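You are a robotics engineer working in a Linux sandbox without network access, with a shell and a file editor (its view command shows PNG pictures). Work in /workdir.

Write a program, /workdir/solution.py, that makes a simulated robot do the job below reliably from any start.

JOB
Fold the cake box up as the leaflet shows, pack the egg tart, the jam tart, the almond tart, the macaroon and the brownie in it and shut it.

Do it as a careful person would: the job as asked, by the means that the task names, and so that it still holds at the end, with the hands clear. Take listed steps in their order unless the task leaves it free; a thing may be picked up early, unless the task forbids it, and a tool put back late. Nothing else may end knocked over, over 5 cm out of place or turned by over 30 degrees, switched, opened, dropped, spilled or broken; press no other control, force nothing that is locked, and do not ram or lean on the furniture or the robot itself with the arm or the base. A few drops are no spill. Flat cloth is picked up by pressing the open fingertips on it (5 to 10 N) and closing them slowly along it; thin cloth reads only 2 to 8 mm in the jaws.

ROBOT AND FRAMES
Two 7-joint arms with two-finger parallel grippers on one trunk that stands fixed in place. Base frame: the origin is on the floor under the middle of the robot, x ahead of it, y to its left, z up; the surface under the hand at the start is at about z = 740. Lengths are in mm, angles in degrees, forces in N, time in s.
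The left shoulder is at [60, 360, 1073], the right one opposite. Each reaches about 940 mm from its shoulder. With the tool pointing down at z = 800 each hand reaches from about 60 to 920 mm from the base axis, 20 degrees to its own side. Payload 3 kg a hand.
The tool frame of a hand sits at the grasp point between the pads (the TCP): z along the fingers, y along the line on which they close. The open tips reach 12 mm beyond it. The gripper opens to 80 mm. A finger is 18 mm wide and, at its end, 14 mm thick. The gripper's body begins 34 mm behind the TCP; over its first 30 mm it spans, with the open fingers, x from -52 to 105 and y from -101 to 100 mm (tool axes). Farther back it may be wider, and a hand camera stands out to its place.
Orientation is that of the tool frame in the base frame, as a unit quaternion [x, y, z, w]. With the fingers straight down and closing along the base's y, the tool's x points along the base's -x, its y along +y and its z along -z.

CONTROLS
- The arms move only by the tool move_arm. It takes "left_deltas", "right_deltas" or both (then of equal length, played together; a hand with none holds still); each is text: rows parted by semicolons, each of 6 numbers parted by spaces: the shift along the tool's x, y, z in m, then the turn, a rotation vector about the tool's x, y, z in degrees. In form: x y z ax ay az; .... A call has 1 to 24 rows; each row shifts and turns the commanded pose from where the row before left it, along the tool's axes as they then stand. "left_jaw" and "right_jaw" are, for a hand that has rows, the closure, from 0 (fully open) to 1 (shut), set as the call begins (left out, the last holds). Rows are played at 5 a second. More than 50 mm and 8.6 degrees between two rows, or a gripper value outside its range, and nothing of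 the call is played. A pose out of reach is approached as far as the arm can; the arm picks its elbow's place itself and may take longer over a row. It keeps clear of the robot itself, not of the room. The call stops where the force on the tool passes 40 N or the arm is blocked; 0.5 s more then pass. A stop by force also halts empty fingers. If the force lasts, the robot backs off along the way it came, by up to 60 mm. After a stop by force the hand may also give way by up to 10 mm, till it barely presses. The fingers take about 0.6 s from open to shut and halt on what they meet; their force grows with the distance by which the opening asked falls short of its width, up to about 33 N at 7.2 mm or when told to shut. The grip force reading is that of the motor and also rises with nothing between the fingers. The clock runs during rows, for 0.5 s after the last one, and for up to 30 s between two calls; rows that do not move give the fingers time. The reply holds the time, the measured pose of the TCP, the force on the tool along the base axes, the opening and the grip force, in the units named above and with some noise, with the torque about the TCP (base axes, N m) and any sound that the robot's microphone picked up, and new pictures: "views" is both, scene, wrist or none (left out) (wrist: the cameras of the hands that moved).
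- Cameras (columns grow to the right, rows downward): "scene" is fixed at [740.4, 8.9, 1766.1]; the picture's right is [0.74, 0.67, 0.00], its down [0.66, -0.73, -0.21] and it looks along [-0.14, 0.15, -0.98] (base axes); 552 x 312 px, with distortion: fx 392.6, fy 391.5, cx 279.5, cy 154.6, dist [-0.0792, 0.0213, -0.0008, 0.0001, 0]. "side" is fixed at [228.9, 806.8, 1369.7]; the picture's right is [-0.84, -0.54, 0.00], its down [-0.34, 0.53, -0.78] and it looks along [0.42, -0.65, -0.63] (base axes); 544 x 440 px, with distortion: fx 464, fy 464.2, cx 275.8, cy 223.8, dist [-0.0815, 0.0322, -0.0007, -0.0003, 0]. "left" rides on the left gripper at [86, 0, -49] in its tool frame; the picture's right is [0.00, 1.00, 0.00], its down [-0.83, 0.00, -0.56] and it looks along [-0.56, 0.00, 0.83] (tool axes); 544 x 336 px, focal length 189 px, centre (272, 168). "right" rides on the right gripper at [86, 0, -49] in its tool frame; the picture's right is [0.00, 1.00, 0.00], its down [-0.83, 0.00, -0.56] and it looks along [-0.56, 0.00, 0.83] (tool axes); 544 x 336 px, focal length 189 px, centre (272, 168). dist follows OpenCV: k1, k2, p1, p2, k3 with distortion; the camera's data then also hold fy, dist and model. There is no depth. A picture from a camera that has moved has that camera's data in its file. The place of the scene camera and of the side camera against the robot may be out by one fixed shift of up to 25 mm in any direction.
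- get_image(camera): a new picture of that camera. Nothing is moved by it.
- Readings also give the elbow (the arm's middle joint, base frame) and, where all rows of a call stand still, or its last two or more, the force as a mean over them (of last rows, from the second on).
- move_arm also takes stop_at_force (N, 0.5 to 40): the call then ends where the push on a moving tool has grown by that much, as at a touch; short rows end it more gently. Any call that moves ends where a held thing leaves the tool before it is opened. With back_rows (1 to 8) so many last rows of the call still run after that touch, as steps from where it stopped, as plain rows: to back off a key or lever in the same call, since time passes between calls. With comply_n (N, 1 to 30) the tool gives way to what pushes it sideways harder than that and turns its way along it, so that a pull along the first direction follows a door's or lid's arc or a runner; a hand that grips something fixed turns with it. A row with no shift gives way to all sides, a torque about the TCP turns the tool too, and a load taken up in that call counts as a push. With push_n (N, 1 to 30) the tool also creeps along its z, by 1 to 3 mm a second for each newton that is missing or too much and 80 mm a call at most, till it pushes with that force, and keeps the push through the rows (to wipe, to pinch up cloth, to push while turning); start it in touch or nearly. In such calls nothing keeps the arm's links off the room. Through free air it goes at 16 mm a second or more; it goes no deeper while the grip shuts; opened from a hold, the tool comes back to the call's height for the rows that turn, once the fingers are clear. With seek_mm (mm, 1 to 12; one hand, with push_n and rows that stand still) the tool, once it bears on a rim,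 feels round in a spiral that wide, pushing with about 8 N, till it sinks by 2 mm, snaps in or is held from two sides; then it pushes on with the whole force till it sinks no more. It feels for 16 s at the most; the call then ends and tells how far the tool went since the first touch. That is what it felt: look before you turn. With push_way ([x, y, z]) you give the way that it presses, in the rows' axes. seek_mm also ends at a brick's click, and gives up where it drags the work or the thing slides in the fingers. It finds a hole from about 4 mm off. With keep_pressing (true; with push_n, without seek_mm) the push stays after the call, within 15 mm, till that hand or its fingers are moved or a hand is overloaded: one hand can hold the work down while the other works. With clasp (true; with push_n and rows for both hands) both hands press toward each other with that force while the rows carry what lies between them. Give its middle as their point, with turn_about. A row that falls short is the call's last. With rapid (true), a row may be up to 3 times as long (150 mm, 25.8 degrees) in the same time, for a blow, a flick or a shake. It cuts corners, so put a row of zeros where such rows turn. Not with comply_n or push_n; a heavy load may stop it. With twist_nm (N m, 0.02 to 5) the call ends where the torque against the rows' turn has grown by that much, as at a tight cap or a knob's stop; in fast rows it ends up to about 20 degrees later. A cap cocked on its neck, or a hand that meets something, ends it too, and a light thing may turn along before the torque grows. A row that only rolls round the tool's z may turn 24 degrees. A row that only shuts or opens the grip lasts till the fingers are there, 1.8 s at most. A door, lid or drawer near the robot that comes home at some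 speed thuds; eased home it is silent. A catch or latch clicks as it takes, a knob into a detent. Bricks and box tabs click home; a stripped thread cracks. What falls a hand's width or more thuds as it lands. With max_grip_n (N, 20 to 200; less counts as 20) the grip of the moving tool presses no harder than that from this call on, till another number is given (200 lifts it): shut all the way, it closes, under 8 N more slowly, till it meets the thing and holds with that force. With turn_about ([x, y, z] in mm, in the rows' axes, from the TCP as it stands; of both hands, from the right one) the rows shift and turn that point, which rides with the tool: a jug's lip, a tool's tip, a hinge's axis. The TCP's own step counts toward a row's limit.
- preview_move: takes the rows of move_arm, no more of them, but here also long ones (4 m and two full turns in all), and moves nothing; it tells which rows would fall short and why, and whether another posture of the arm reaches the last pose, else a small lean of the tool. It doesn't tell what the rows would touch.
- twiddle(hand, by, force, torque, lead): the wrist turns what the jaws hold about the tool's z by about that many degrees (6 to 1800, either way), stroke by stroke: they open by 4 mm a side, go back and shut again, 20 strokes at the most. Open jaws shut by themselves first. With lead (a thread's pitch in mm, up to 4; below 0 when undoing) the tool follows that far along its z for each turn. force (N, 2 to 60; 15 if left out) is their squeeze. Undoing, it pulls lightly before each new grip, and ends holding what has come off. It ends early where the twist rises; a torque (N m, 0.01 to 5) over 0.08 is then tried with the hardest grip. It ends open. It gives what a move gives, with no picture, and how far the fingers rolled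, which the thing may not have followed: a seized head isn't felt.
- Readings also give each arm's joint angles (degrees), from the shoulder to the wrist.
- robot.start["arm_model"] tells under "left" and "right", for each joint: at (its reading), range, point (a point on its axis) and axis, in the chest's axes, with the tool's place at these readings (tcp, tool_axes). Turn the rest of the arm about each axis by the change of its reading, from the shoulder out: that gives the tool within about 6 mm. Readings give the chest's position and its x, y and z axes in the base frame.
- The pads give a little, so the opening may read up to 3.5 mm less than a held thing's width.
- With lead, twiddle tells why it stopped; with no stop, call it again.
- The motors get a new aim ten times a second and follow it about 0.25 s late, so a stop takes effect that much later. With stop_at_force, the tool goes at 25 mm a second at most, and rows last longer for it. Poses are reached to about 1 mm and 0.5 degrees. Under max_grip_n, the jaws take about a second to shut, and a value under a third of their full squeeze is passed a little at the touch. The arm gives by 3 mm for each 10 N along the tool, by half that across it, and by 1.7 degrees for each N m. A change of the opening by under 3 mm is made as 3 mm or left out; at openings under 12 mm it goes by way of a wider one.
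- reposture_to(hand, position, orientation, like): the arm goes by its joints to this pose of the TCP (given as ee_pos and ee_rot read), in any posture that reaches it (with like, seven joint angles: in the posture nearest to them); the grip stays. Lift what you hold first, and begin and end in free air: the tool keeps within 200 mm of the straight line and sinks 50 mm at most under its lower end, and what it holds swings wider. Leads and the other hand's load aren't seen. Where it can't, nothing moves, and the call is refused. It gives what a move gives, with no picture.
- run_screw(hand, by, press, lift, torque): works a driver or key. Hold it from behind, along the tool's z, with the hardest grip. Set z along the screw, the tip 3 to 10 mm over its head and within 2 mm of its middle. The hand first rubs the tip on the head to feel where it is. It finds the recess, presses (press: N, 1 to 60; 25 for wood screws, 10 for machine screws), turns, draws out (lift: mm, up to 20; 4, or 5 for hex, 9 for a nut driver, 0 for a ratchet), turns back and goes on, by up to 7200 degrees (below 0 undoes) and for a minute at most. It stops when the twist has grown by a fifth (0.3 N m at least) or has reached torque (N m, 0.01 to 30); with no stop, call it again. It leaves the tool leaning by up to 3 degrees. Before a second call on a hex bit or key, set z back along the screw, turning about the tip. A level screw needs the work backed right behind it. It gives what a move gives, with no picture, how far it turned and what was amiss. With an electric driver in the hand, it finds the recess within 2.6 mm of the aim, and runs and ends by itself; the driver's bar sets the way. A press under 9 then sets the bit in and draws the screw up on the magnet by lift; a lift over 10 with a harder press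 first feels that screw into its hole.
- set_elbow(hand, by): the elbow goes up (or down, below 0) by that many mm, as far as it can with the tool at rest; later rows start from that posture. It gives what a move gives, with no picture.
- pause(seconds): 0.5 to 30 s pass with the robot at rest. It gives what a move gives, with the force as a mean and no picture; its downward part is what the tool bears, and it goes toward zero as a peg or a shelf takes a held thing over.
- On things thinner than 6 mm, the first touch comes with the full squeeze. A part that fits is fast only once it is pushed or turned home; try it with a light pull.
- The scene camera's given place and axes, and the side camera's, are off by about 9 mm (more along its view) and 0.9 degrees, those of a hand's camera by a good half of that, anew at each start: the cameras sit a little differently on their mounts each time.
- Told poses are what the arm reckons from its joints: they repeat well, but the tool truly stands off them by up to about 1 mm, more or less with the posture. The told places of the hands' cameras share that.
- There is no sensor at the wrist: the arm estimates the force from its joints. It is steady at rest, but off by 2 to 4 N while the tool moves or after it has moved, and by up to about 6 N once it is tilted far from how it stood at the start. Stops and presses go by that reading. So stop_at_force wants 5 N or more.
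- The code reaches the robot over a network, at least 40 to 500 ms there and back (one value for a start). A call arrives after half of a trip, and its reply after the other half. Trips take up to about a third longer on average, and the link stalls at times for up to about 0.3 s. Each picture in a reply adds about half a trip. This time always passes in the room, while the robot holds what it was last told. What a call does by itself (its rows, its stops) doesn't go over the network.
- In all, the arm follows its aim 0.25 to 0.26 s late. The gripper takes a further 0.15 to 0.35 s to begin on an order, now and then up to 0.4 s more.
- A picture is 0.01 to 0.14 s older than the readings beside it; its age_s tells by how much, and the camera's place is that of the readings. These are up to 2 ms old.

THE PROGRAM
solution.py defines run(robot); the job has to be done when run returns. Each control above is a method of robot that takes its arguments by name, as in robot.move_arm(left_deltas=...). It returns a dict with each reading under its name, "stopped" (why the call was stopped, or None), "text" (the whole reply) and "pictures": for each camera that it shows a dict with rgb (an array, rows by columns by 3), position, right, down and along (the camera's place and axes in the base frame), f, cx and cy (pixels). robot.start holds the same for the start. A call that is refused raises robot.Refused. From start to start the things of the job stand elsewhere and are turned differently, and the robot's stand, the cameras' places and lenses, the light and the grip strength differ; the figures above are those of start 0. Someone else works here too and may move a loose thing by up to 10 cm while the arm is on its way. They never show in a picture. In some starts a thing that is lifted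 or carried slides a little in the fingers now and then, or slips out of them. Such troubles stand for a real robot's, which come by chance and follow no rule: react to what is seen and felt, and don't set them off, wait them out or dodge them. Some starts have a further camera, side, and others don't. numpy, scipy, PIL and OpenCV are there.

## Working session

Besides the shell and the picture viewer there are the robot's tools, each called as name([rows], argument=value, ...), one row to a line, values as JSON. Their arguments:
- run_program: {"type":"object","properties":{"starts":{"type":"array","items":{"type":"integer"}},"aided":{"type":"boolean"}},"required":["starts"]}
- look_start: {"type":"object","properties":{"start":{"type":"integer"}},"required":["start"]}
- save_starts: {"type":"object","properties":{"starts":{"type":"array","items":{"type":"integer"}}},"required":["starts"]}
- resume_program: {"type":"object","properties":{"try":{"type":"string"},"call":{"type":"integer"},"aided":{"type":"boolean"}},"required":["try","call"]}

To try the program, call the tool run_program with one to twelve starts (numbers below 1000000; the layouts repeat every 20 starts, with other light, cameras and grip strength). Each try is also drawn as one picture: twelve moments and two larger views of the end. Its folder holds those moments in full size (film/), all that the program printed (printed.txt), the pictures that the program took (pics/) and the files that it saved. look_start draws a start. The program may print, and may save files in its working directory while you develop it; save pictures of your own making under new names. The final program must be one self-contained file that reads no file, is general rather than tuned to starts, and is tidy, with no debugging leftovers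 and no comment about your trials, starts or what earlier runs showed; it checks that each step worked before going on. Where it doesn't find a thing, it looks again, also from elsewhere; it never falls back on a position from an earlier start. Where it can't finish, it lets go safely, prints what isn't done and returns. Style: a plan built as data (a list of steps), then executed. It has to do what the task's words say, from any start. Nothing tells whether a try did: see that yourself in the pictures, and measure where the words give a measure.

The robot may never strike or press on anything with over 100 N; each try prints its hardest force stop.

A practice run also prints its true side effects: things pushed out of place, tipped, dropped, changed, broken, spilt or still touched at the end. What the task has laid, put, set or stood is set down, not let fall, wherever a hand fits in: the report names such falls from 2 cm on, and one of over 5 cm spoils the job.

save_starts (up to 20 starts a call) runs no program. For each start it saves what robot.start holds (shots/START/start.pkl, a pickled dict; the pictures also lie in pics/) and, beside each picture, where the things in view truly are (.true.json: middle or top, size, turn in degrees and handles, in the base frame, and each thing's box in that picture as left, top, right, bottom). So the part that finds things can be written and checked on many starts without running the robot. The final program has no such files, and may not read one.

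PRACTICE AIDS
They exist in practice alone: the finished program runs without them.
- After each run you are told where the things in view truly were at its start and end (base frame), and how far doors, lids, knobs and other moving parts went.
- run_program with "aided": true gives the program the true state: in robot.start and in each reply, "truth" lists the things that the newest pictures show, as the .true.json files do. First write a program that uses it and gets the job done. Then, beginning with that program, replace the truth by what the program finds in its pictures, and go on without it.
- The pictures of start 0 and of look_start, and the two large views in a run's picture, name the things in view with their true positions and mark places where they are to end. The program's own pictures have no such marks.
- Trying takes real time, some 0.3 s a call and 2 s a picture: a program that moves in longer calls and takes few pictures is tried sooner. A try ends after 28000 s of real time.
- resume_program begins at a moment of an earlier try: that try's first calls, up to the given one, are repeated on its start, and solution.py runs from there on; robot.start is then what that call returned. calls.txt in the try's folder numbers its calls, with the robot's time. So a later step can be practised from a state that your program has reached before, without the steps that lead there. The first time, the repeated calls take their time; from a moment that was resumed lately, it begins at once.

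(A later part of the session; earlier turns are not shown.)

```bash
cd /workdir && ./lg 060_start5 22 170 | head -90; ls runs/060_start5 runs/060_start5/pics | head -150 | tr '\n' ' '
```

```text
STEP 22 call 461 t783 shut the lid
 462 t785 r pinch:757<prop_lid:1345 n6 p[-86.7 -30.8 86.1] F[-0.9 0.1 1.3] o54/0 
 463 t786 r pinch:758<prop_lid:1345<swing_lid:1355 n4 p[-86.1 -24.5 41.2] F[-1. 0.5 2. ] o54/0 
 464 t788 r pinch:760<prop_lid:1345<swing_lid:1355 n4 p[-86.2 -24.7 41. ] F[-0.7 0.2 2. ] o3/31 
 465 t794 l prop_lid:1347<swing_lid:1355 n24 p[-10.3 343.9 123.4] F[-1.2 0.2 3.6] o0/24 
 466 t795 l prop_lid:1347<swing_lid:1355 n5 p[-12. 358.3 66.9] F[-0.7 0.4 5.4] o0/24 
 467 t797 r prop_lid:1348<swing_lid:1355<shut:1370 n6 p[-85.8 -33.3 52.5] F[-2.6 0.3 0.6] o3/31 
 468 t799 l prop_lid:1349<swing_lid:1355<shut:1370 n7 p[-11.3 301.5 46.1] F[-1.7 1.7 4.5] o0/24 
 469 t801 r prop_lid:1350<swing_lid:1355<shut:1370 n6 p[-85.9 -25.1 40.9] F[-1.1 -0.2 1.3] o3/31 
 470 t802 r unpinch:777<prop_lid:1351<swing_lid:1355 n1 p[-85.6 -24.9 40.5] F[-1.1 0.3 0.3] o40/0 
 471 t803 r unpinch:778<prop_lid:1351<swing_lid:1355 n3 p[-86.3 -33.8 100. ] F[-0.4 0.6 0.7] o40/0 
 472 t805 r swing_lid:1357<shut:1370 n7 p[-19.7 -87.8 74.3] F[-2.4 -0.3 1.1] o60/0 
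 473 t807 r swing_lid:1358<shut:1370 n5 p[-20.3 -88. 62.8] F[-2.2 1.6 6.5] o60/0 
 474 t812 l swing_lid:1359<shut:1370 n24 p[-12. 150.2 184.2] F[-0.9 1. 3.8] o0/24 
 475 t815 l swing_lid:1359<shut:1370 n13 p[-11.9 36.1 144.2] F[-0.6 1.5 5.9] o0/24 
 476 t816 r swing_lid:1361<shut:1370 n3 p[-19.6 -87.9 70.9] F[-3.4 0.3 1. ] o60/0 
 477 t818 r shut:1371 n3 p[0. -184.3 75.7] F[-3. 0.3 0.4] o0/24 
 478 t820 l shut:1372 n9 p[-11.8 -3.7 95.5] F[-0.7 0.9 5.5] o0/24 
 479 t821 r shut:1374 n2 p[0.4 -126.8 82.9] F[-2. -2.2 -0.3] o0/24 
 480 t824 r shut:1375 n10 p[0.6 -89.3 74.3] F[-6.2 -6.2 0.8] o0/24 
 481 t826 l shut:1376 n5 p[-10.5 -2.4 94.7] F[-6.4 10.2 27.8] o0/25 
 482 t827 r shut:1377 n4 p[1. -104.3 71.4] F[-3.8 -0.4 -0.6] o0/24 
 483 t828 r shut:1378 n3 p[0.6 -184.2 94.8] F[-2.4 -0.2 0.2] o0/24 
 484 t831 l shut:1379 n10 p[-11.5 -9.8 69.1] F[-3.1 1.3 17.4] o0/24 
 485 t832 l shut:1380 n5 p[-11.5 -10.8 114.6] F[-1.6 -0.7 2.9] o0/25 
 486 t834 r park:746<shut:1381 n4 p[0.2 -235.7 189.5] F[-1.1 0.2 1. ] o0/24 
 487 t838 l picture:805<measure_lid:1387 n16 p[-44.8 -55.4 225.1] F[-1.7 -0.3 -0.2] o0/24 
 488 t838 pic left picture:806<measure_lid:1387<shut:1382
 489 t839 l picture:805<measure_lid:1387 n4 p[-45. 54.8 224.4] F[-1.6 -1.9 1.6] o0/24 
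 490 t839 pic left picture:806<measure_lid:1387<shut:1382
 491 t843 l park:746<measure_lid:1388 n14 p[-0.2 235.7 190.5] F[-0.5 -1. 2.6] o0/24 
LID elevation 0.0 tru [570.0, 156.0, 741.0] 0.0 FW=89 IW=96 LB=89 LW=91 LID=43 FL=55 RW=90 WT=83
PRINT Could not shut the lid: the lid is not shut
 492 t846 l picture:805<measure_lid:1387 n14 p[-45.3 -55.7 224.2] F[-1.2 -0.8 0.7] o0/24 
 493 t846 pic left picture:806<measure_lid:1387<look_at_lid:1393
 494 t848 l picture:805<measure_lid:1387 n4 p[-45.4 54.9 225. ] F[-0.9 -2.4 1.6] o0/23 
 495 t848 pic left picture:806<measure_lid:1387<look_at_lid:1393
 496 t851 l park:746<measure_lid:1388 n14 p[0.5 235.2 190.3] F[-0.7 -2.1 2.4] o0/24 
LID elevation 0.0 tru [548.0, 155.0, 741.0] 14.0 FW=89 IW=96 LF=90 LW=91 LID=43 FL=68 RW=90 WT=83
 497 t855 r picture:805<look:816 n14 p[-44.2 -69.3 164.5] F[-0.1 -0.6 0.9] o0/25 
 498 t855 pic right picture:806<look:816<look_at_lid:1394
 499 t857 r picture:805<look:816 n3 p[-75.5 -89.7 235.5] F[-0.7 -0. 1.6] o0/24 
 500 t857 pic right picture:806<look:816<look_at_lid:1394
 501 t859 r picture:805<look:816 n3 p[-5.1 -69.9 274.1] F[-0.6 0.5 1.2] o0/24 
 502 t859 pic right picture:806<look:816<look_at_lid:1394
LOOK est [551.7, 160.2] 13.9 FW=84 IW=98 LB=82 LF=92 LW=89 LS=81 FL=65 RB=91 RF=89 RW=90 RS=95 WT=82 agree 0.50 cpu 2.1
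 tru [548.0, 155.0, 741.0] 14.0 BW=30 FW=89 IW=96 LW=91 LID=31 FL=59 RB=88 RW=90 WT=83
 503 t863 r park:746<look_at_lid:1395 n16 p[0.3 -235.3 190.3] F[-1.3 0.7 1. ] o0/24 
 504 t866 r pinch:757<prop_lid:1345 n8 p[-86.8 -32.4 85.9] F[-1.3 0.5 0.7] o54/0 
 505 t867 r pinch:758<prop_lid:1345<swing_lid:1355 n4 p[-87.4 -26.3 41.2] F[-0.8 1.9 2.3] o54/0 
 506 t869 r pinch:760<prop_lid:1345<swing_lid:1355 n4 p[-87.5 -26.2 40.7] F[-1.3 -0.8 2.3] o3/31 
 507 t874 l prop_lid:1347<swing_lid:1355 n24 p[4.5 339.2 128.4] F[-0.8 1.4 5. ] o0/24 
 508 t876 l prop_lid:1347<swing_lid:1355 n7 p[-12. 358.8 67. ] F[-0.7 0.2 4.9] o0/24 
 509 t878 r prop_lid:1348<swing_lid:1355<shut:1370 n6 p[-86.6 -34.9 52.9] F[-1.9 0.5 0.1] o3/32 
 510 t880 l prop_lid:1349<swing_lid:1355<shut:1370 n7 p[-12.1 301.8 46.3] F[-0.4 0.8 3.1] o0/24 
 511 t882 r prop_lid:1350<swing_lid:1355<shut:1370 n6 p[-86.6 -26.7 40.9] F[-1.7 -0.2 1.2] o3/31 
 512 t883 r unpinch:777<prop_lid:1351<swing_lid:1355 n1 p[-86.8 -26.6 41.5] F[-0.4 -1.1 1.1] o40/0 
 513 t884 r unpinch:778<prop_lid:1351<swing_lid:1355 n3 p[-86.7 -35.2 100.7] F[-0.8 0.7 1.8] o40/0 
 514 t886 r swing_lid:1357<shut:1370 n7 p[-20.5 -89.1 75.5] F[-3.2 1.6 0.5] o60/0 
 515 t888 r swing_lid:1358<shut:1370 n5 p[-21.6 -89.3 63.1] F[-2.5 3.4 5.2] o60/0 
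 516 t893 l swing_lid:1359<shut:1370 n24 p[-12.4 149.7 184.4] F[-1.5 0.5 4.4] o0/24 
 517 t897 l swing_lid:1359<shut:1370 n13 p[-11.6 36.6 145.5] F[0.7 3.4 8. ] o0/24 
 518 t898 r swing_lid:1361<shut:1370 n3 p[-21. -89.4 72.6] F[-3.6 0.1 1.1] o60/0 
 519 t899 r shut:1371 n3 p[-0.3 -185.2 76.3] F[-2.4 1.1 1.2] o0/23 
 520 t901 l shut:1372 n9 p[-10. 27.9 142.1] F[-1.1 1.4 4.3] o5/0 STOP stopped in row 5 (left hand): the force on the tool passed its limit at 49 N (th
PRINT Could not shut the lid: the left arm stopped: stopped in row 5 (left hand): the force on the tool passed its limit at 49 N (the readings are from after the stop); t
 521 t902 r release:799<let_go:786 n1 p[-0.3 -185.2 76.3] F[-3.1 2.2 1.5] o0/23 
 522 t903 r release:800<let_go:786 n6 p[-0.1 -219.9 137.2] F[-3.5 1. 1.1] o0/23 
 523 t905 r park:746<let_go:786 n3 p[0.6 -234.3 190.8] F[-1.8 0. 0.8] o0/24 
 524 t910 l park:746<let_go:786 n24 p[-0.2 212.4 184.5] F[-1.2 0.3 1.2] o0/0 
 525 t911 l park:746<let_go:786 n3 p[1.1 235.2 189.6] F[-1.8 -0.3 1. ] o0/0 
 526 t915 l picture:805<measure_lid:1387 n14 p[-47.2 -54.6 224.6] F[-0.9 -1.3 0.5] o0/0 
 527 t915 pic left picture:806<measure_lid:1387<look_at_lid:1393
 528 t916 l picture:805<measure_lid:1387 n4 p[-45.3 54.9 225.4] F[-1.6 -0.4 0.1] o0/0 
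 529 t916 pic left picture:806<measure_lid:1387<look_at_lid:1393
 530 t920 l park:746<measure_lid:1388 n14 p[1. 235.1 190.2] F[-1.3 -0.8 1.9] o0/0 
LID elevation 0.0 tru [558.0, 121.0, 741.0] 11.0 FW=89 IW=95 LB=90 LW=89 LID=43 FL=59 RW=89 WT=84
 531 t923 r picture:805<look:816 n14 p[-45.6 -69.2 165.3] F[-0.5 0.2 0.6] o0/24 
 532 t923 pic right picture:806<look:816<look_at_lid:1394
LOOK est [559.1, 123.5] 11.1 FW=87 IW=98 LB=84 LF=92 LW=89 LS=90 FL=65 RB=91 RF=90 RW=90 RS=92 WT=82 agree 0.47 cpu 0.6
 tru [558.0, 121.0, 741.0] 11.0 FW=89 IW=95 LF=90 LW=89 LS=89 LID=32 FL=57 RW=89 WT=84
 533 t927 r park:746<look_at_lid:1395 n13 p[1.4 -234.8 188.7] F[-1.2 0.7 1.4] o0/23 
 534 t930 r pinch:757<prop_lid:1345 n8 p[-87.3 -31.8 84.8] F[-1.6 0.1 2.2] o54/0 
 535 t931 r pinch:758<prop_lid:1345<swing_lid:1355 n4 p[-86.7 -25. 41.4] F[-1.2 0. 2.3] o54/0 
 536 t933 r pinch:760<prop_lid:1345<swing_lid:1355 n4 p[-87. -25.8 40.7] F[-2.3 -0.8 2.8] o3/31 
 537 t938 l prop_lid:1347<swing_lid:1355 n24 p[-11.9 348.8 124.5] F[-0.6 0.7 4.7] o0/0 
 538 t940 l prop_lid:1347<swing_lid:1355 n5 p[-12. 358.1 67.8] F[-1.4 1.7 5.3] o0/0 
 539 t942 r prop_lid:1348<swing_lid:1355<shut:1370 n6 p[-86.3 -34.1 52.5] F[-2.3 1.7 0.2] o3/31 
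 540 t944 l prop_lid:1349<swing_lid:1355<shut:1370 n7 p[-11.6 302. 46.2] F[-1. 2. 4.7] o0/0 
 541 t946 r prop_lid:1350<swing_lid:1355<shut:1370 n6 p[-86.7 -26.1 40.8] F[-1.2 0. 1. ] o3/30 
runs/060_start5: calls.txt film film.png log.txt pics printed.txt solution.py states.pkl  runs/060_start5/pics: 000_left.json 000_left.png 000_right.json 000_right.png 000_scene.json 000_scene.png 000_side.json 000_side.png 001_left.json 001_left.png 005_left.json 005_left.png 008_left.json 008_left.png 010_left.json 010_left.png 015_right.json 015_right.png 018_right.json 018_right.png 020_right.json 020_right.png 029_left.json 029_left.png 069_left.json 069_left.png 079_left.json 079_left.png 122_left.json 122_left.png 135_left.json 135_left.png 152_left.json 152_left.png 168_left.json 168_left.png 184_left.json 184_left.png 199_left.json 199_left.png 214_left.json 214_left.png 229_left.json 229_left.png 245_left.json 245_left.png 269_left.json 269_left.png 298_left.json 298_left.png 317_left.json 317_left.png 351_left.json 351_left.png 389_left.json 389_left.png 420_left.json 420_left.png 426_right.json 426_right.png 428_right.json 428_right.png 432_right.json 432_right.png 437_right.json 437_right.png 440_right.json 440_right.png 444_right.json 444_right.png 446_right.json 446_right.png 449_right.json 449_right.png 454_right.json 454_right.png 457_right.json 457_right.png 462_right.json 462_right.png 464_right.json 464_right.png 467_right.json 467_right.png 472_right.json 472_right.png 475_right.json 475_right.png 479_right.json 479_right.png 481_right.json 481_right.png 484_right.json 484_right.png 489_right.json 489_right.png 493_right.json 493_right.png 497_right.json 497_right.png 499_right.json 499_right.png 502_right.json 502_right.png 507_right.json 507_right.png 510_right.json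 510_right.png 514_right.json 514_right.png 542_left.json 542_left.png 544_left.json 544_left.png 548_left.json 548_left.png 550_left.json 550_left.png 553_right.json 553_right.png 555_right.json 555_right.png 557_right.json 557_right.png 583_left.json 583_left.png 585_left.json 585_left.png 588_right.json 588_right.png 611_left.json 611_left.png 613_left.json 613_left.png 616_right.json 616_right.png 
```

View /workdir/runs/060_start5/film.png

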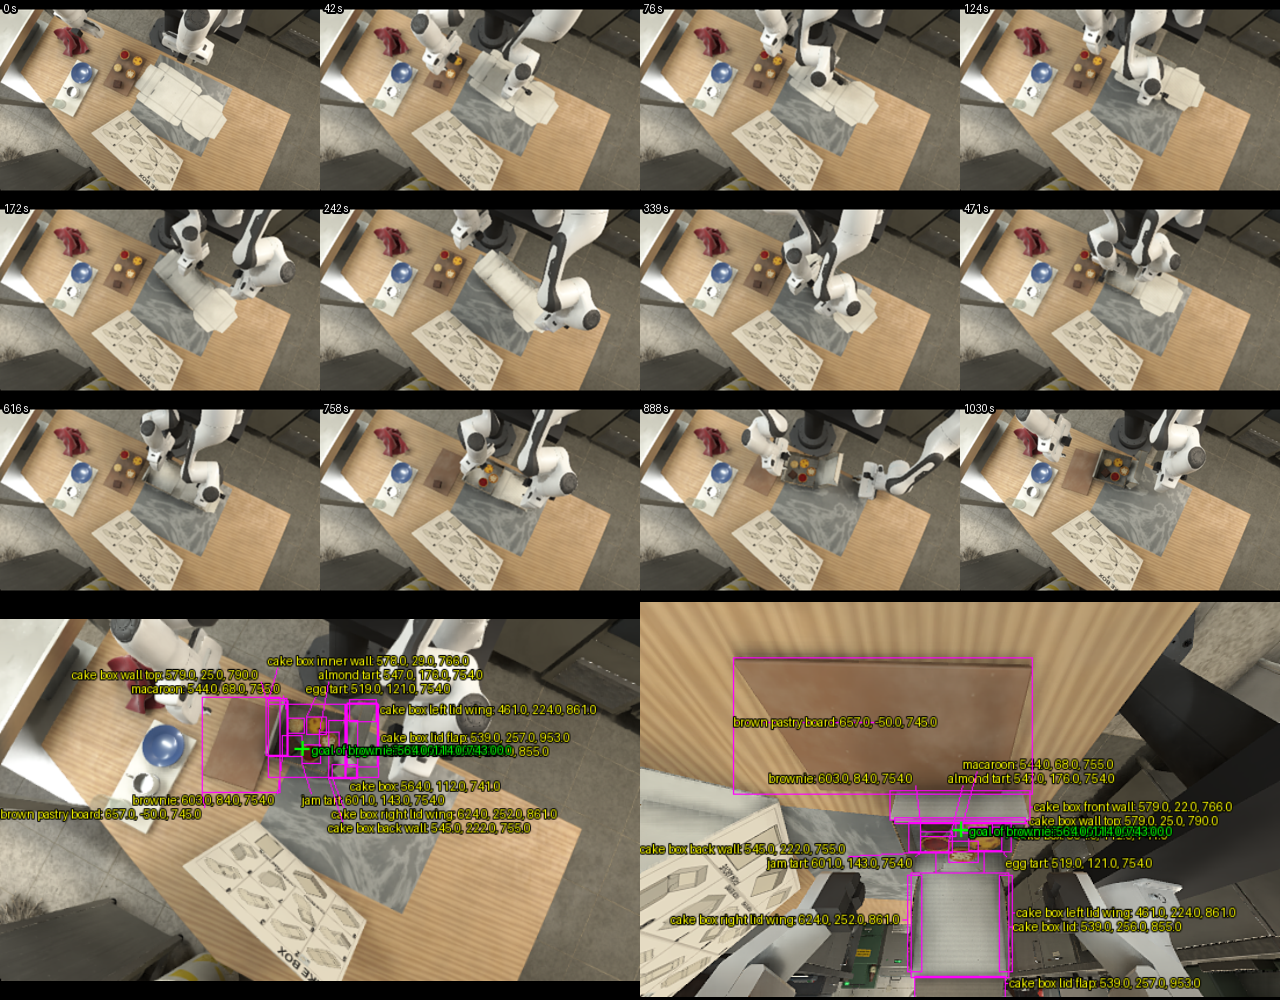

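```bash
cd /workdir && ./lg 060_start5 15 170 | grep -E "STEP|LOOK|tru|HELD|SPOT" | head -50; cat tools.py vt.py | head -80
```

```text
STEP 15 call 340 t629 fold the lid flap
LOOK est [567.6, 183.0] -0.5 BW=1 FW=85 IW=98 LB=82 LF=92 LW=91 LS=76 LID=-2 FL=66 RB=88 RF=88 RW=90 RS=89 WT=82 agree 0.82 cpu 0.3
 tru [568.0, 183.0, 742.0] 0.0 FW=90 IW=98 LB=90 LF=90 LW=91 LS=90 FL=67 RF=90 WT=81
STEP 16 call 370 t668 look into the open box
LOOK est [569.5, 185.7] -0.4 FW=85 IW=98 LB=80 LF=93 LW=89 LS=75 FL=65 RB=91 RF=88 RW=90 RS=91 WT=82 agree 0.71 cpu 0.1
 tru [567.0, 182.0, 741.0] 0.0 FW=90 IW=98 LF=90 LW=91 LS=90 LID=-1 RF=90 RW=91 WT=81
STEP 17 call 376 t678 pack the egg tart
SPOT egg tart [565.5 12.4 750. -0. ] tru [565.0, 12.0, 761.0] -90.0 0
SPOT egg tart [564.6 11.9 750. -0. ] tru [565.0, 12.0, 761.0] -90.0 0
HELD egg tart [1.7 -0. -24.9] tru [-1.3 0.3 -10.6] 0
HELD egg tart [1.4 0.2 -25.5] tru [-1.5 1. -9.8] 0
SPOT egg tart [527.2 192.8 743. 0. ] tru [525.0, 192.0, 754.0] -141.0 0
STEP 18 call 393 t698 pack the jam tart
SPOT jam tart [565.1 -72.1 750. -0. ] tru [565.0, -72.0, 761.0] -86.0 0
SPOT jam tart [564.6 -71.7 750. -0. ] tru [565.0, -72.0, 761.0] -86.0 0
HELD jam tart [-1.7 -0. -21.3] tru [0.5 0.6 -10.9] 0
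HELD jam tart [-1.2 0.4 -21.5] tru [-0.7 0.1 -11.2] 0
SPOT jam tart [610.3 199.9 743. 0. ] tru [609.0, 200.0, 754.0] -83.0 0
STEP 19 call 410 t719 pack the almond tart
SPOT almond tart [650.9 11.9 750. 0. ] tru [650.0, 12.0, 761.0] -82.0 0
SPOT almond tart [651.3 10.7 750. -0. ] tru [650.0, 12.0, 761.0] -82.0 0
HELD almond tart [0.3 -0.9 -20.6] tru [-0.9 2.2 -11.1] 0
HELD almond tart [-2.5 -0.5 -23.5] tru [-1. 1.6 -10.9] 0
SPOT almond tart [565.1 241.3 743. 0. ] tru [564.0, 241.0, 754.0] -85.0 0
STEP 20 call 427 t741 pack the macaroon
SPOT macaroon [650.7 -72. 750. -0. ] tru [650.0, -72.0, 762.0] -78.0 0
SPOT macaroon [650.8 -72. 750. -0. ] tru [650.0, -72.0, 762.0] -78.0 0
HELD macaroon [0.3 0.3 -21.6] tru [0.1 -0.3 -9.4] 0
HELD macaroon [-0.5 0.1 -19.9] tru [-0.4 -0.2 -9.4] 0
SPOT macaroon [541.7 137.5 743. -0. ] tru [541.0, 137.0, 755.0] -80.0 0
STEP 21 call 444 t763 pack the brownie
SPOT brownie [736. -30.4 750. 16.2] tru [735.0, -30.0, 761.0] -74.0 0
SPOT brownie [735.6 -30.1 750. 16.5] tru [735.0, -30.0, 761.0] -74.0 0
HELD brownie [-0.3 0.5 -22.3] tru [-0.8 0.2 -11.4] 0
HELD brownie [-0.3 0. -22.3] tru [-1.1 -0.3 -11.1] 0
SPOT brownie [601.2 141.7 743. 59.3] tru [601.0, 141.0, 754.0] -31.0 0
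STEP 22 call 461 t783 shut the lid
LID elevation 0.0 tru [570.0, 156.0, 741.0] 0.0 FW=89 IW=96 LB=89 LW=91 LID=43 FL=55 RW=90 WT=83
LID elevation 0.0 tru [548.0, 155.0, 741.0] 14.0 FW=89 IW=96 LF=90 LW=91 LID=43 FL=68 RW=90 WT=83
LOOK est [551.7, 160.2] 13.9 FW=84 IW=98 LB=82 LF=92 LW=89 LS=81 FL=65 RB=91 RF=89 RW=90 RS=95 WT=82 agree 0.50 cpu 2.1
 tru [548.0, 155.0, 741.0] 14.0 BW=30 FW=89 IW=96 LW=91 LID=31 FL=59 RB=88 RW=90 WT=83
LID elevation 0.0 tru [558.0, 121.0, 741.0] 11.0 FW=89 IW=95 LB=90 LW=89 LID=43 FL=59 RW=89 WT=84
LOOK est [559.1, 123.5] 11.1 FW=87 IW=98 LB=84 LF=92 LW=89 LS=90 FL=65 RB=91 RF=90 RW=90 RS=92 WT=82 agree 0.47 cpu 0.6
 tru [558.0, 121.0, 741.0] 11.0 FW=89 IW=95 LF=90 LW=89 LS=89 LID=32 FL=57 RW=89 WT=84
LID elevation 0.0 tru [561.0, 116.0, 741.0] 10.0 FW=89 LB=90 LW=88 LS=90 LID=46 FL=57 RW=89 WT=88
LOOK est [562.9, 116.6] 10.2 FW=89 IW=98 LB=90 LF=92 LW=89 LS=90 FL=65 RB=88 RF=90 RW=90 RS=93 WT=82 agree 0.53 cpu 0.1
 tru [561.0, 116.0, 741.0] 10.0 FW=89 IW=91 LF=90 LW=88 LS=90 LID=24 FL=56 RW=89 WT=88
import numpy as np, cv2, pickle, json, glob, sys
def mosaic(ims, cols, out, scale=1.0, labels=None):
    ims=[cv2.resize(i,None,fx=scale,fy=scale,interpolation=cv2.INTER_CUBIC if scale>1 else cv2.INTER_AREA) for i in ims]
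    h=max(i.shape[0] for i in ims); w=max(i.shape[1] for i in ims)
    rows=(len(ims)+cols-1)//cols
    M=np.zeros((rows*h,cols*w,3),np.uint8)
    for k,i in enumerate(ims):
        r,c=divmod(k,cols); M[r*h:r*h+i.shape[0],c*w:c*w+i.shape[1]]=i
        if labels: cv2.putText(M,str(labels[k]),(c*w+4,r*h+16),0,0.55,(0,255,0),2)
    cv2.imwrite(out,M)
def load(s): return pickle.load(open(f'/workdir/shots/{s}/start.pkl','rb'))
def truth(s):
    T={}
    for f in glob.glob(f'/workdir/shots/{s}/pics/*.true.json'):
        for t in json.load(open(f))['things']: T[t['name']]=t
    return T
def ray(p,u,v):
    K=np.array([[p['f'],0,p['cx']],[0,p.get('fy',p['f']),p['cy']],[0,0,1.]])
    d=np.array(p.get('dist',np.zeros(5)),float)
    n=cv2.undistortPoints(np.array([[[u,v]]],float),K,d)[0,0]
    r=np.array(p['right'])*n[0]+np.array(p['down'])*n[1]+np.array(p['along'])
    return np.array(p['position'],float),r/np.linalg.norm(r)
def onz(p,u,v,z):
    o,r=ray(p,u,v); return o+r*(z-o[2])/r[2]
def tri(rays):
    A=sum(np.eye(3)-np.outer(r,r) for o,r in rays); b=sum((np.eye(3)-np.outer(r,r))@o for o,r in rays)
    return np.linalg.solve(A,b)
def proj(p,X):
    X=np.atleast_2d(X)-np.array(p['position'])
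    z=X@np.array(p['along']); x=X@np.array(p['right'])/z; y=X@np.array(p['down'])/z
    if 'dist' in p:
        k1,k2,p1,p2,k3=p['dist']; r2=x*x+y*y; s=1+k1*r2+k2*r2**2+k3*r2**3
        x,y=x*s+2*p1*x*y+p2*(r2+2*x*x), y*s+p1*(r2+2*y*y)+2*p2*x*y
    return np.stack([x*p['f']+p['cx'],y*p.get('fy',p['f'])+p['cy']],-1)
def pic(path):
    p=json.load(open(path.replace('.png','.json'))); p['bgr']=cv2.imread(path); p['rgb']=p['bgr'][:,:,::-1]; return p
def rect(p,c,yaw,xr,yr,z,sc):
    xs=np.arange(xr[0],xr[1],1/sc); ys=np.arange(yr[1],yr[0],-1/sc)
    X,Y=np.meshgrid(xs,ys); a=np.radians(yaw)
    W=np.stack([c[0]+X*np.cos(a)-Y*np.sin(a),c[1]+X*np.sin(a)+Y*np.cos(a),X*0+z],-1).reshape(-1,3)
    uv=proj(p,W).reshape(*X.shape,2).astype(np.float32)
    return cv2.remap(np.ascontiguousarray(p['rgb'][:,:,::-1]),uv[...,0],uv[...,1],cv2.INTER_CUBIC)
def ticks(im,xr,yr,sc,step=20):
    for x in range(int(np.ceil(xr[0]/step))*step,int(xr[1]),step):
        u=int((x-xr[0])*sc); cv2.line(im,(u,0),(u,12),(255,0,0),1); cv2.putText(im,str(x),(u-12,24),0,0.4,(255,0,0),1)
    for y in range(int(np.ceil(yr[0]/step))*step,int(yr[1]),step):
        v=int((yr[1]-y)*sc); cv2.line(im,(0,v),(12,v),(255,0,0),1); cv2.putText(im,str(y),(14,v+4),0,0.4,(255,0,0),1)
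    return im
"""offline vision helpers"""
import glob,json,time
exec(''.join(open(f).read() for f in sorted(glob.glob('/workdir/src/[abc]_*.py'))))
from tools import pic,load,truth,mosaic
np.set_printoptions(precision=2,suppress=True,linewidth=200)
CM=np.array([[0,1,0],[-.8271,0,-.562],[-.562,0,.8271]]).T
def mk(p,hand,opening=80):
    Rc=np.array([p[k] for k in('right','down','along')]).T; R=Rc@CM.T
    return View(hand,p,Pose(np.array(p['position'])-R@(86,0,-49),R),opening)
def vf(f,opening=80): return mk(pic(f),'left' if 'left' in f else 'right',opening)
def new(x,y,yaw): return dict(x=x,y=y,yaw=yaw,z=TABLE,**{k:0. for k in HINGES+MOUNT['left']+MOUNT['right']})
def draw(st,v,sc=2,shape=None,im=None):
    if im is None: im=cv2.resize(v.rgb[:,:,::-1].astype(np.uint8),None,fx=sc,fy=sc,interpolation=cv2.INTER_CUBIC)
    e=(shape or card(PANELS))(st,v); o,s=find_steps(e,2)
    for p,g in zip(e.pixels,(abs(o)<1.3)&(s>.06)): cv2.circle(im,tuple(int(a) for a in ((p+.5)*sc-.5)*16),16,(0,200,0) if g else (255,0,255),-1,cv2.LINE_AA,4)
    return im
def mfree(h): return dict(zip(MOUNT[h],[8,8,8,1,1,1]))
```

```bash
cd /workdir && for s in 2 11 12 3 5; do echo "=== $s"; ./lg 060_start$s 1 170 | awk '/^STEP 6/{exit} /STEP|LOOK|tru|PRINT/' | head -24 | cut -c1-130; done
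```

```text
=== 2
STEP 1 call 17 t38 fold up the left side
LOOK est [443.3, 235.7] -6.6 agree 0.96 cpu 0.1
 tru [443.0, 236.0, 742.0] -7.0 
LOOK est [446.6, 236.0] -6.2 LS=75 agree 0.95 cpu 0.2
 tru [447.0, 236.0, 742.0] -6.0 LS=75
STEP 2 call 55 t105 fold up the right side
LOOK est [388.0, 234.6] 0.0 LS=91 agree 0.80 cpu 0.1
 tru [388.0, 235.0, 742.0] 0.0 LS=90
LOOK est [364.9, 233.0] 0.0 LS=68 RS=24 agree 0.73 cpu 0.3
 tru [363.0, 233.0, 741.0] -1.0 LS=74 RS=49
PRINT Could not fold up the right side: the right side is not up
LOOK est [362.3, 232.9] -0.6 LS=74 RS=45 agree 0.95 cpu 0.3
 tru [363.0, 233.0, 741.0] -1.0 LS=74 RS=49
LOOK est [389.6, 234.7] 0.0 LS=91 RS=50 agree 0.81 cpu 0.1
 tru [389.0, 235.0, 742.0] 0.0 LS=90
LOOK est [383.7, 233.2] -0.0 LS=79 RS=26 agree 0.80 cpu 0.3
 tru [388.0, 234.0, 742.0] 0.0 LS=75 RF=-1 RS=79
PRINT Could not fold up the right side: the right side is not up
LOOK est [387.5, 233.1] -0.0 LS=75 RS=22 agree 0.91 cpu 0.3
 tru [388.0, 234.0, 742.0] 0.0 LS=75 RF=-1 RS=79
LOOK est [388.9, 234.8] -0.1 LS=91 RS=22 agree 0.76 cpu 0.2
 tru [389.0, 235.0, 742.0] 0.0 LS=90
LOOK est [380.9, 234.0] 0.1 LS=75 RS=17 agree 0.87 cpu 0.3
 tru [382.0, 235.0, 742.0] 0.0 LS=75 RF=-1 RS=80
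=== 11
STEP 1 call 17 t38 fold up the left side
LOOK est [593.7, 284.6] -2.0 agree 0.96 cpu 0.1
 tru [593.0, 285.0, 741.0] -3.0 
LOOK est [598.3, 283.9] -2.0 LS=72 agree 0.88 cpu 0.2
 tru [599.0, 284.0, 742.0] -3.0 LS=76
STEP 2 call 54 t103 fold up the right side
LOOK est [540.8, 284.9] 0.2 LS=90 agree 0.88 cpu 0.1
 tru [539.0, 285.0, 742.0] 0.0 LS=90
LOOK est [511.0, 284.0] -0.2 LS=79 RS=48 agree 0.74 cpu 0.9
 tru [515.0, 284.0, 742.0] 0.0 LS=76 RS=69
PRINT Could not fold up the right side: the right side is not up
LOOK est [514.7, 283.8] 0.6 LS=75 RS=35 agree 0.93 cpu 0.3
 tru [515.0, 284.0, 742.0] 0.0 LS=76 RS=69
LOOK est [539.0, 285.2] 0.8 LS=91 RS=35 agree 0.87 cpu 0.1
 tru [538.0, 285.0, 742.0] 0.0 LS=90
LOOK est [534.0, 283.2] 0.7 LS=76 RS=23 agree 0.92 cpu 0.3
 tru [534.0, 283.0, 742.0] 0.0 LS=76 RF=-1 RS=78
PRINT Could not fold up the right side: the right side is not up
LOOK est [533.1, 282.8] 0.6 LS=76 RS=25 agree 0.95 cpu 0.3
 tru [534.0, 283.0, 742.0] 0.0 LS=76 RF=-1 RS=78
LOOK est [539.5, 284.9] 0.3 LS=91 RS=26 agree 0.83 cpu 0.2
 tru [539.0, 284.0, 742.0] 0.0 LS=90
LOOK est [534.6, 283.8] 0.7 LS=76 RS=22 agree 0.86 cpu 0.3
 tru [535.0, 284.0, 742.0] 0.0 LS=76 RF=-1 RS=79
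=== 12
STEP 1 call 17 t36 fold up the left side
LOOK est [446.0, 259.4] 17.1 agree 0.94 cpu 0.1
 tru [446.0, 259.0, 742.0] 17.0 
LOOK est [441.1, 259.1] 17.1 agree 0.96 cpu 0.1
 tru [441.0, 259.0, 742.0] 17.0 
LOOK est [452.4, 264.9] 18.3 LS=72 agree 0.94 cpu 0.2
 tru [452.0, 265.0, 742.0] 18.0 LS=71
STEP 2 call 61 t109 fold up the right side
LOOK est [387.5, 259.0] 1.0 LS=90 agree 0.88 cpu 0.2
 tru [386.0, 259.0, 742.0] 1.0 LS=90
LOOK est [362.1, 256.7] 1.2 LS=71 RS=51 agree 0.95 cpu 0.9
 tru [362.0, 257.0, 742.0] 1.0 LS=71 RS=51
PRINT Could not fold up the right side: the right side is not up
LOOK est [362.4, 255.9] 1.1 LS=71 RS=54 agree 0.94 cpu 0.3
 tru [362.0, 257.0, 742.0] 1.0 LS=71 RS=51
STEP 3 call 108 t186 slide the blank back onto the table
LOOK est [513.2, 283.1] -8.8 LS=71 RS=54 agree 0.94 cpu 0.1
 tru [513.0, 284.0, 742.0] -9.0 LS=72 RS=50
STEP 4 call 119 t209 set the left side upright
LOOK est [495.3, 295.4] -10.6 LS=60 RS=54 agree 0.85 cpu 0.2
 tru [495.0, 296.0, 742.0] -11.0 LS=60 RS=35
LOOK est [549.6, 305.8] -10.5 LS=65 RS=54 agree 0.80 cpu 0.9
 tru [549.0, 306.0, 742.0] -11.0 LS=42 RS=35
PRINT Could not set the left side upright: the left side springs back to 65 degrees
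=== 3
STEP 1 call 17 t41 fold up the left side
LOOK est [497.7, 186.8] 7.0 agree 0.94 cpu 0.1
 tru [498.0, 188.0, 742.0] 7.0 
LOOK est [491.8, 186.2] 6.9 agree 0.95 cpu 0.1
 tru [492.0, 187.0, 742.0] 7.0 
LOOK est [498.6, 186.5] 6.8 LS=72 agree 0.91 cpu 0.2
 tru [498.0, 187.0, 742.0] 7.0 LS=76
STEP 2 call 60 t123 fold up the right side
LOOK est [436.9, 186.7] -0.3 LS=90 agree 0.83 cpu 0.1
 tru [438.0, 186.0, 742.0] 0.0 LS=89
LOOK est [426.0, 185.3] -0.6 LS=80 RS=74 agree 0.81 cpu 0.3
 tru [429.0, 186.0, 741.0] 0.0 LS=76 RF=-1 RS=77
STEP 3 call 104 t204 slide the blank back onto the table
LOOK est [553.7, 210.1] -1.9 LS=78 RS=77 agree 0.88 cpu 0.1
 tru [555.0, 211.0, 742.0] -2.0 LS=77 RS=77
STEP 4 call 115 t229 set the left side upright
LOOK est [553.9, 209.7] -2.6 LS=83 RS=76 agree 0.79 cpu 0.2
 tru [555.0, 210.0, 742.0] -2.0 LB=-3 LF=-2 LS=81 RS=77
STEP 5 call 129 t264 set the right side upright
LOOK est [553.0, 209.7] -2.9 LS=83 RS=80 agree 0.86 cpu 0.2
 tru [554.0, 210.0, 742.0] -2.0 LB=-3 LF=-2 LS=81 RS=81
LOOK est [552.5, 209.5] -3.3 LS=83 RS=81 agree 0.81 cpu 0.2
 tru [554.0, 210.0, 742.0] -3.0 LB=-3 LF=-2 LS=81 RS=83
=== 5
STEP 1 call 17 t34 fold up the left side
LOOK est [543.9, 288.3] -9.0 agree 0.97 cpu 0.1
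 tru [543.0, 289.0, 742.0] -9.0 
LOOK est [549.5, 287.8] -8.9 LS=72 agree 0.90 cpu 0.2
 tru [548.0, 288.0, 742.0] -9.0 LB=-1 LF=-1 LS=76
STEP 2 call 54 t92 fold up the right side
LOOK est [489.2, 287.5] 0.1 LS=90 agree 0.82 cpu 0.2
 tru [489.0, 287.0, 742.0] 0.0 LB=-1 LF=-1 LS=90
LOOK est [476.0, 286.0] 0.3 LS=76 RS=71 agree 0.94 cpu 0.3
 tru [475.0, 286.0, 742.0] 0.0 LB=-1 LF=-1 LS=76 RS=71
STEP 3 call 98 t159 slide the blank back onto the table
LOOK est [543.0, 312.4] -19.1 LS=76 RS=72 agree 0.87 cpu 0.1
 tru [541.0, 313.0, 742.0] -19.0 LB=-1 LF=-1 LS=76 RS=71
STEP 4 call 109 t179 set the left side upright
LOOK est [543.1, 312.1] -19.2 LS=83 RS=71 agree 0.82 cpu 0.2
 tru [544.0, 312.0, 742.0] -19.0 LB=-1 LF=-1 LS=80 RS=71
STEP 5 call 123 t208 set the right side upright
LOOK est [543.6, 312.3] -19.0 LS=81 RS=78 agree 0.89 cpu 0.2
 tru [543.0, 312.0, 742.0] -19.0 LB=-1 LF=-1 LS=81 RF=-1 RS=78
LOOK est [544.2, 313.2] -18.7 LS=81 RS=81 agree 0.86 cpu 0.2
 tru [543.0, 313.0, 742.0] -19.0 LB=-1 LF=-1 LS=81 RF=-2 RS=81
```

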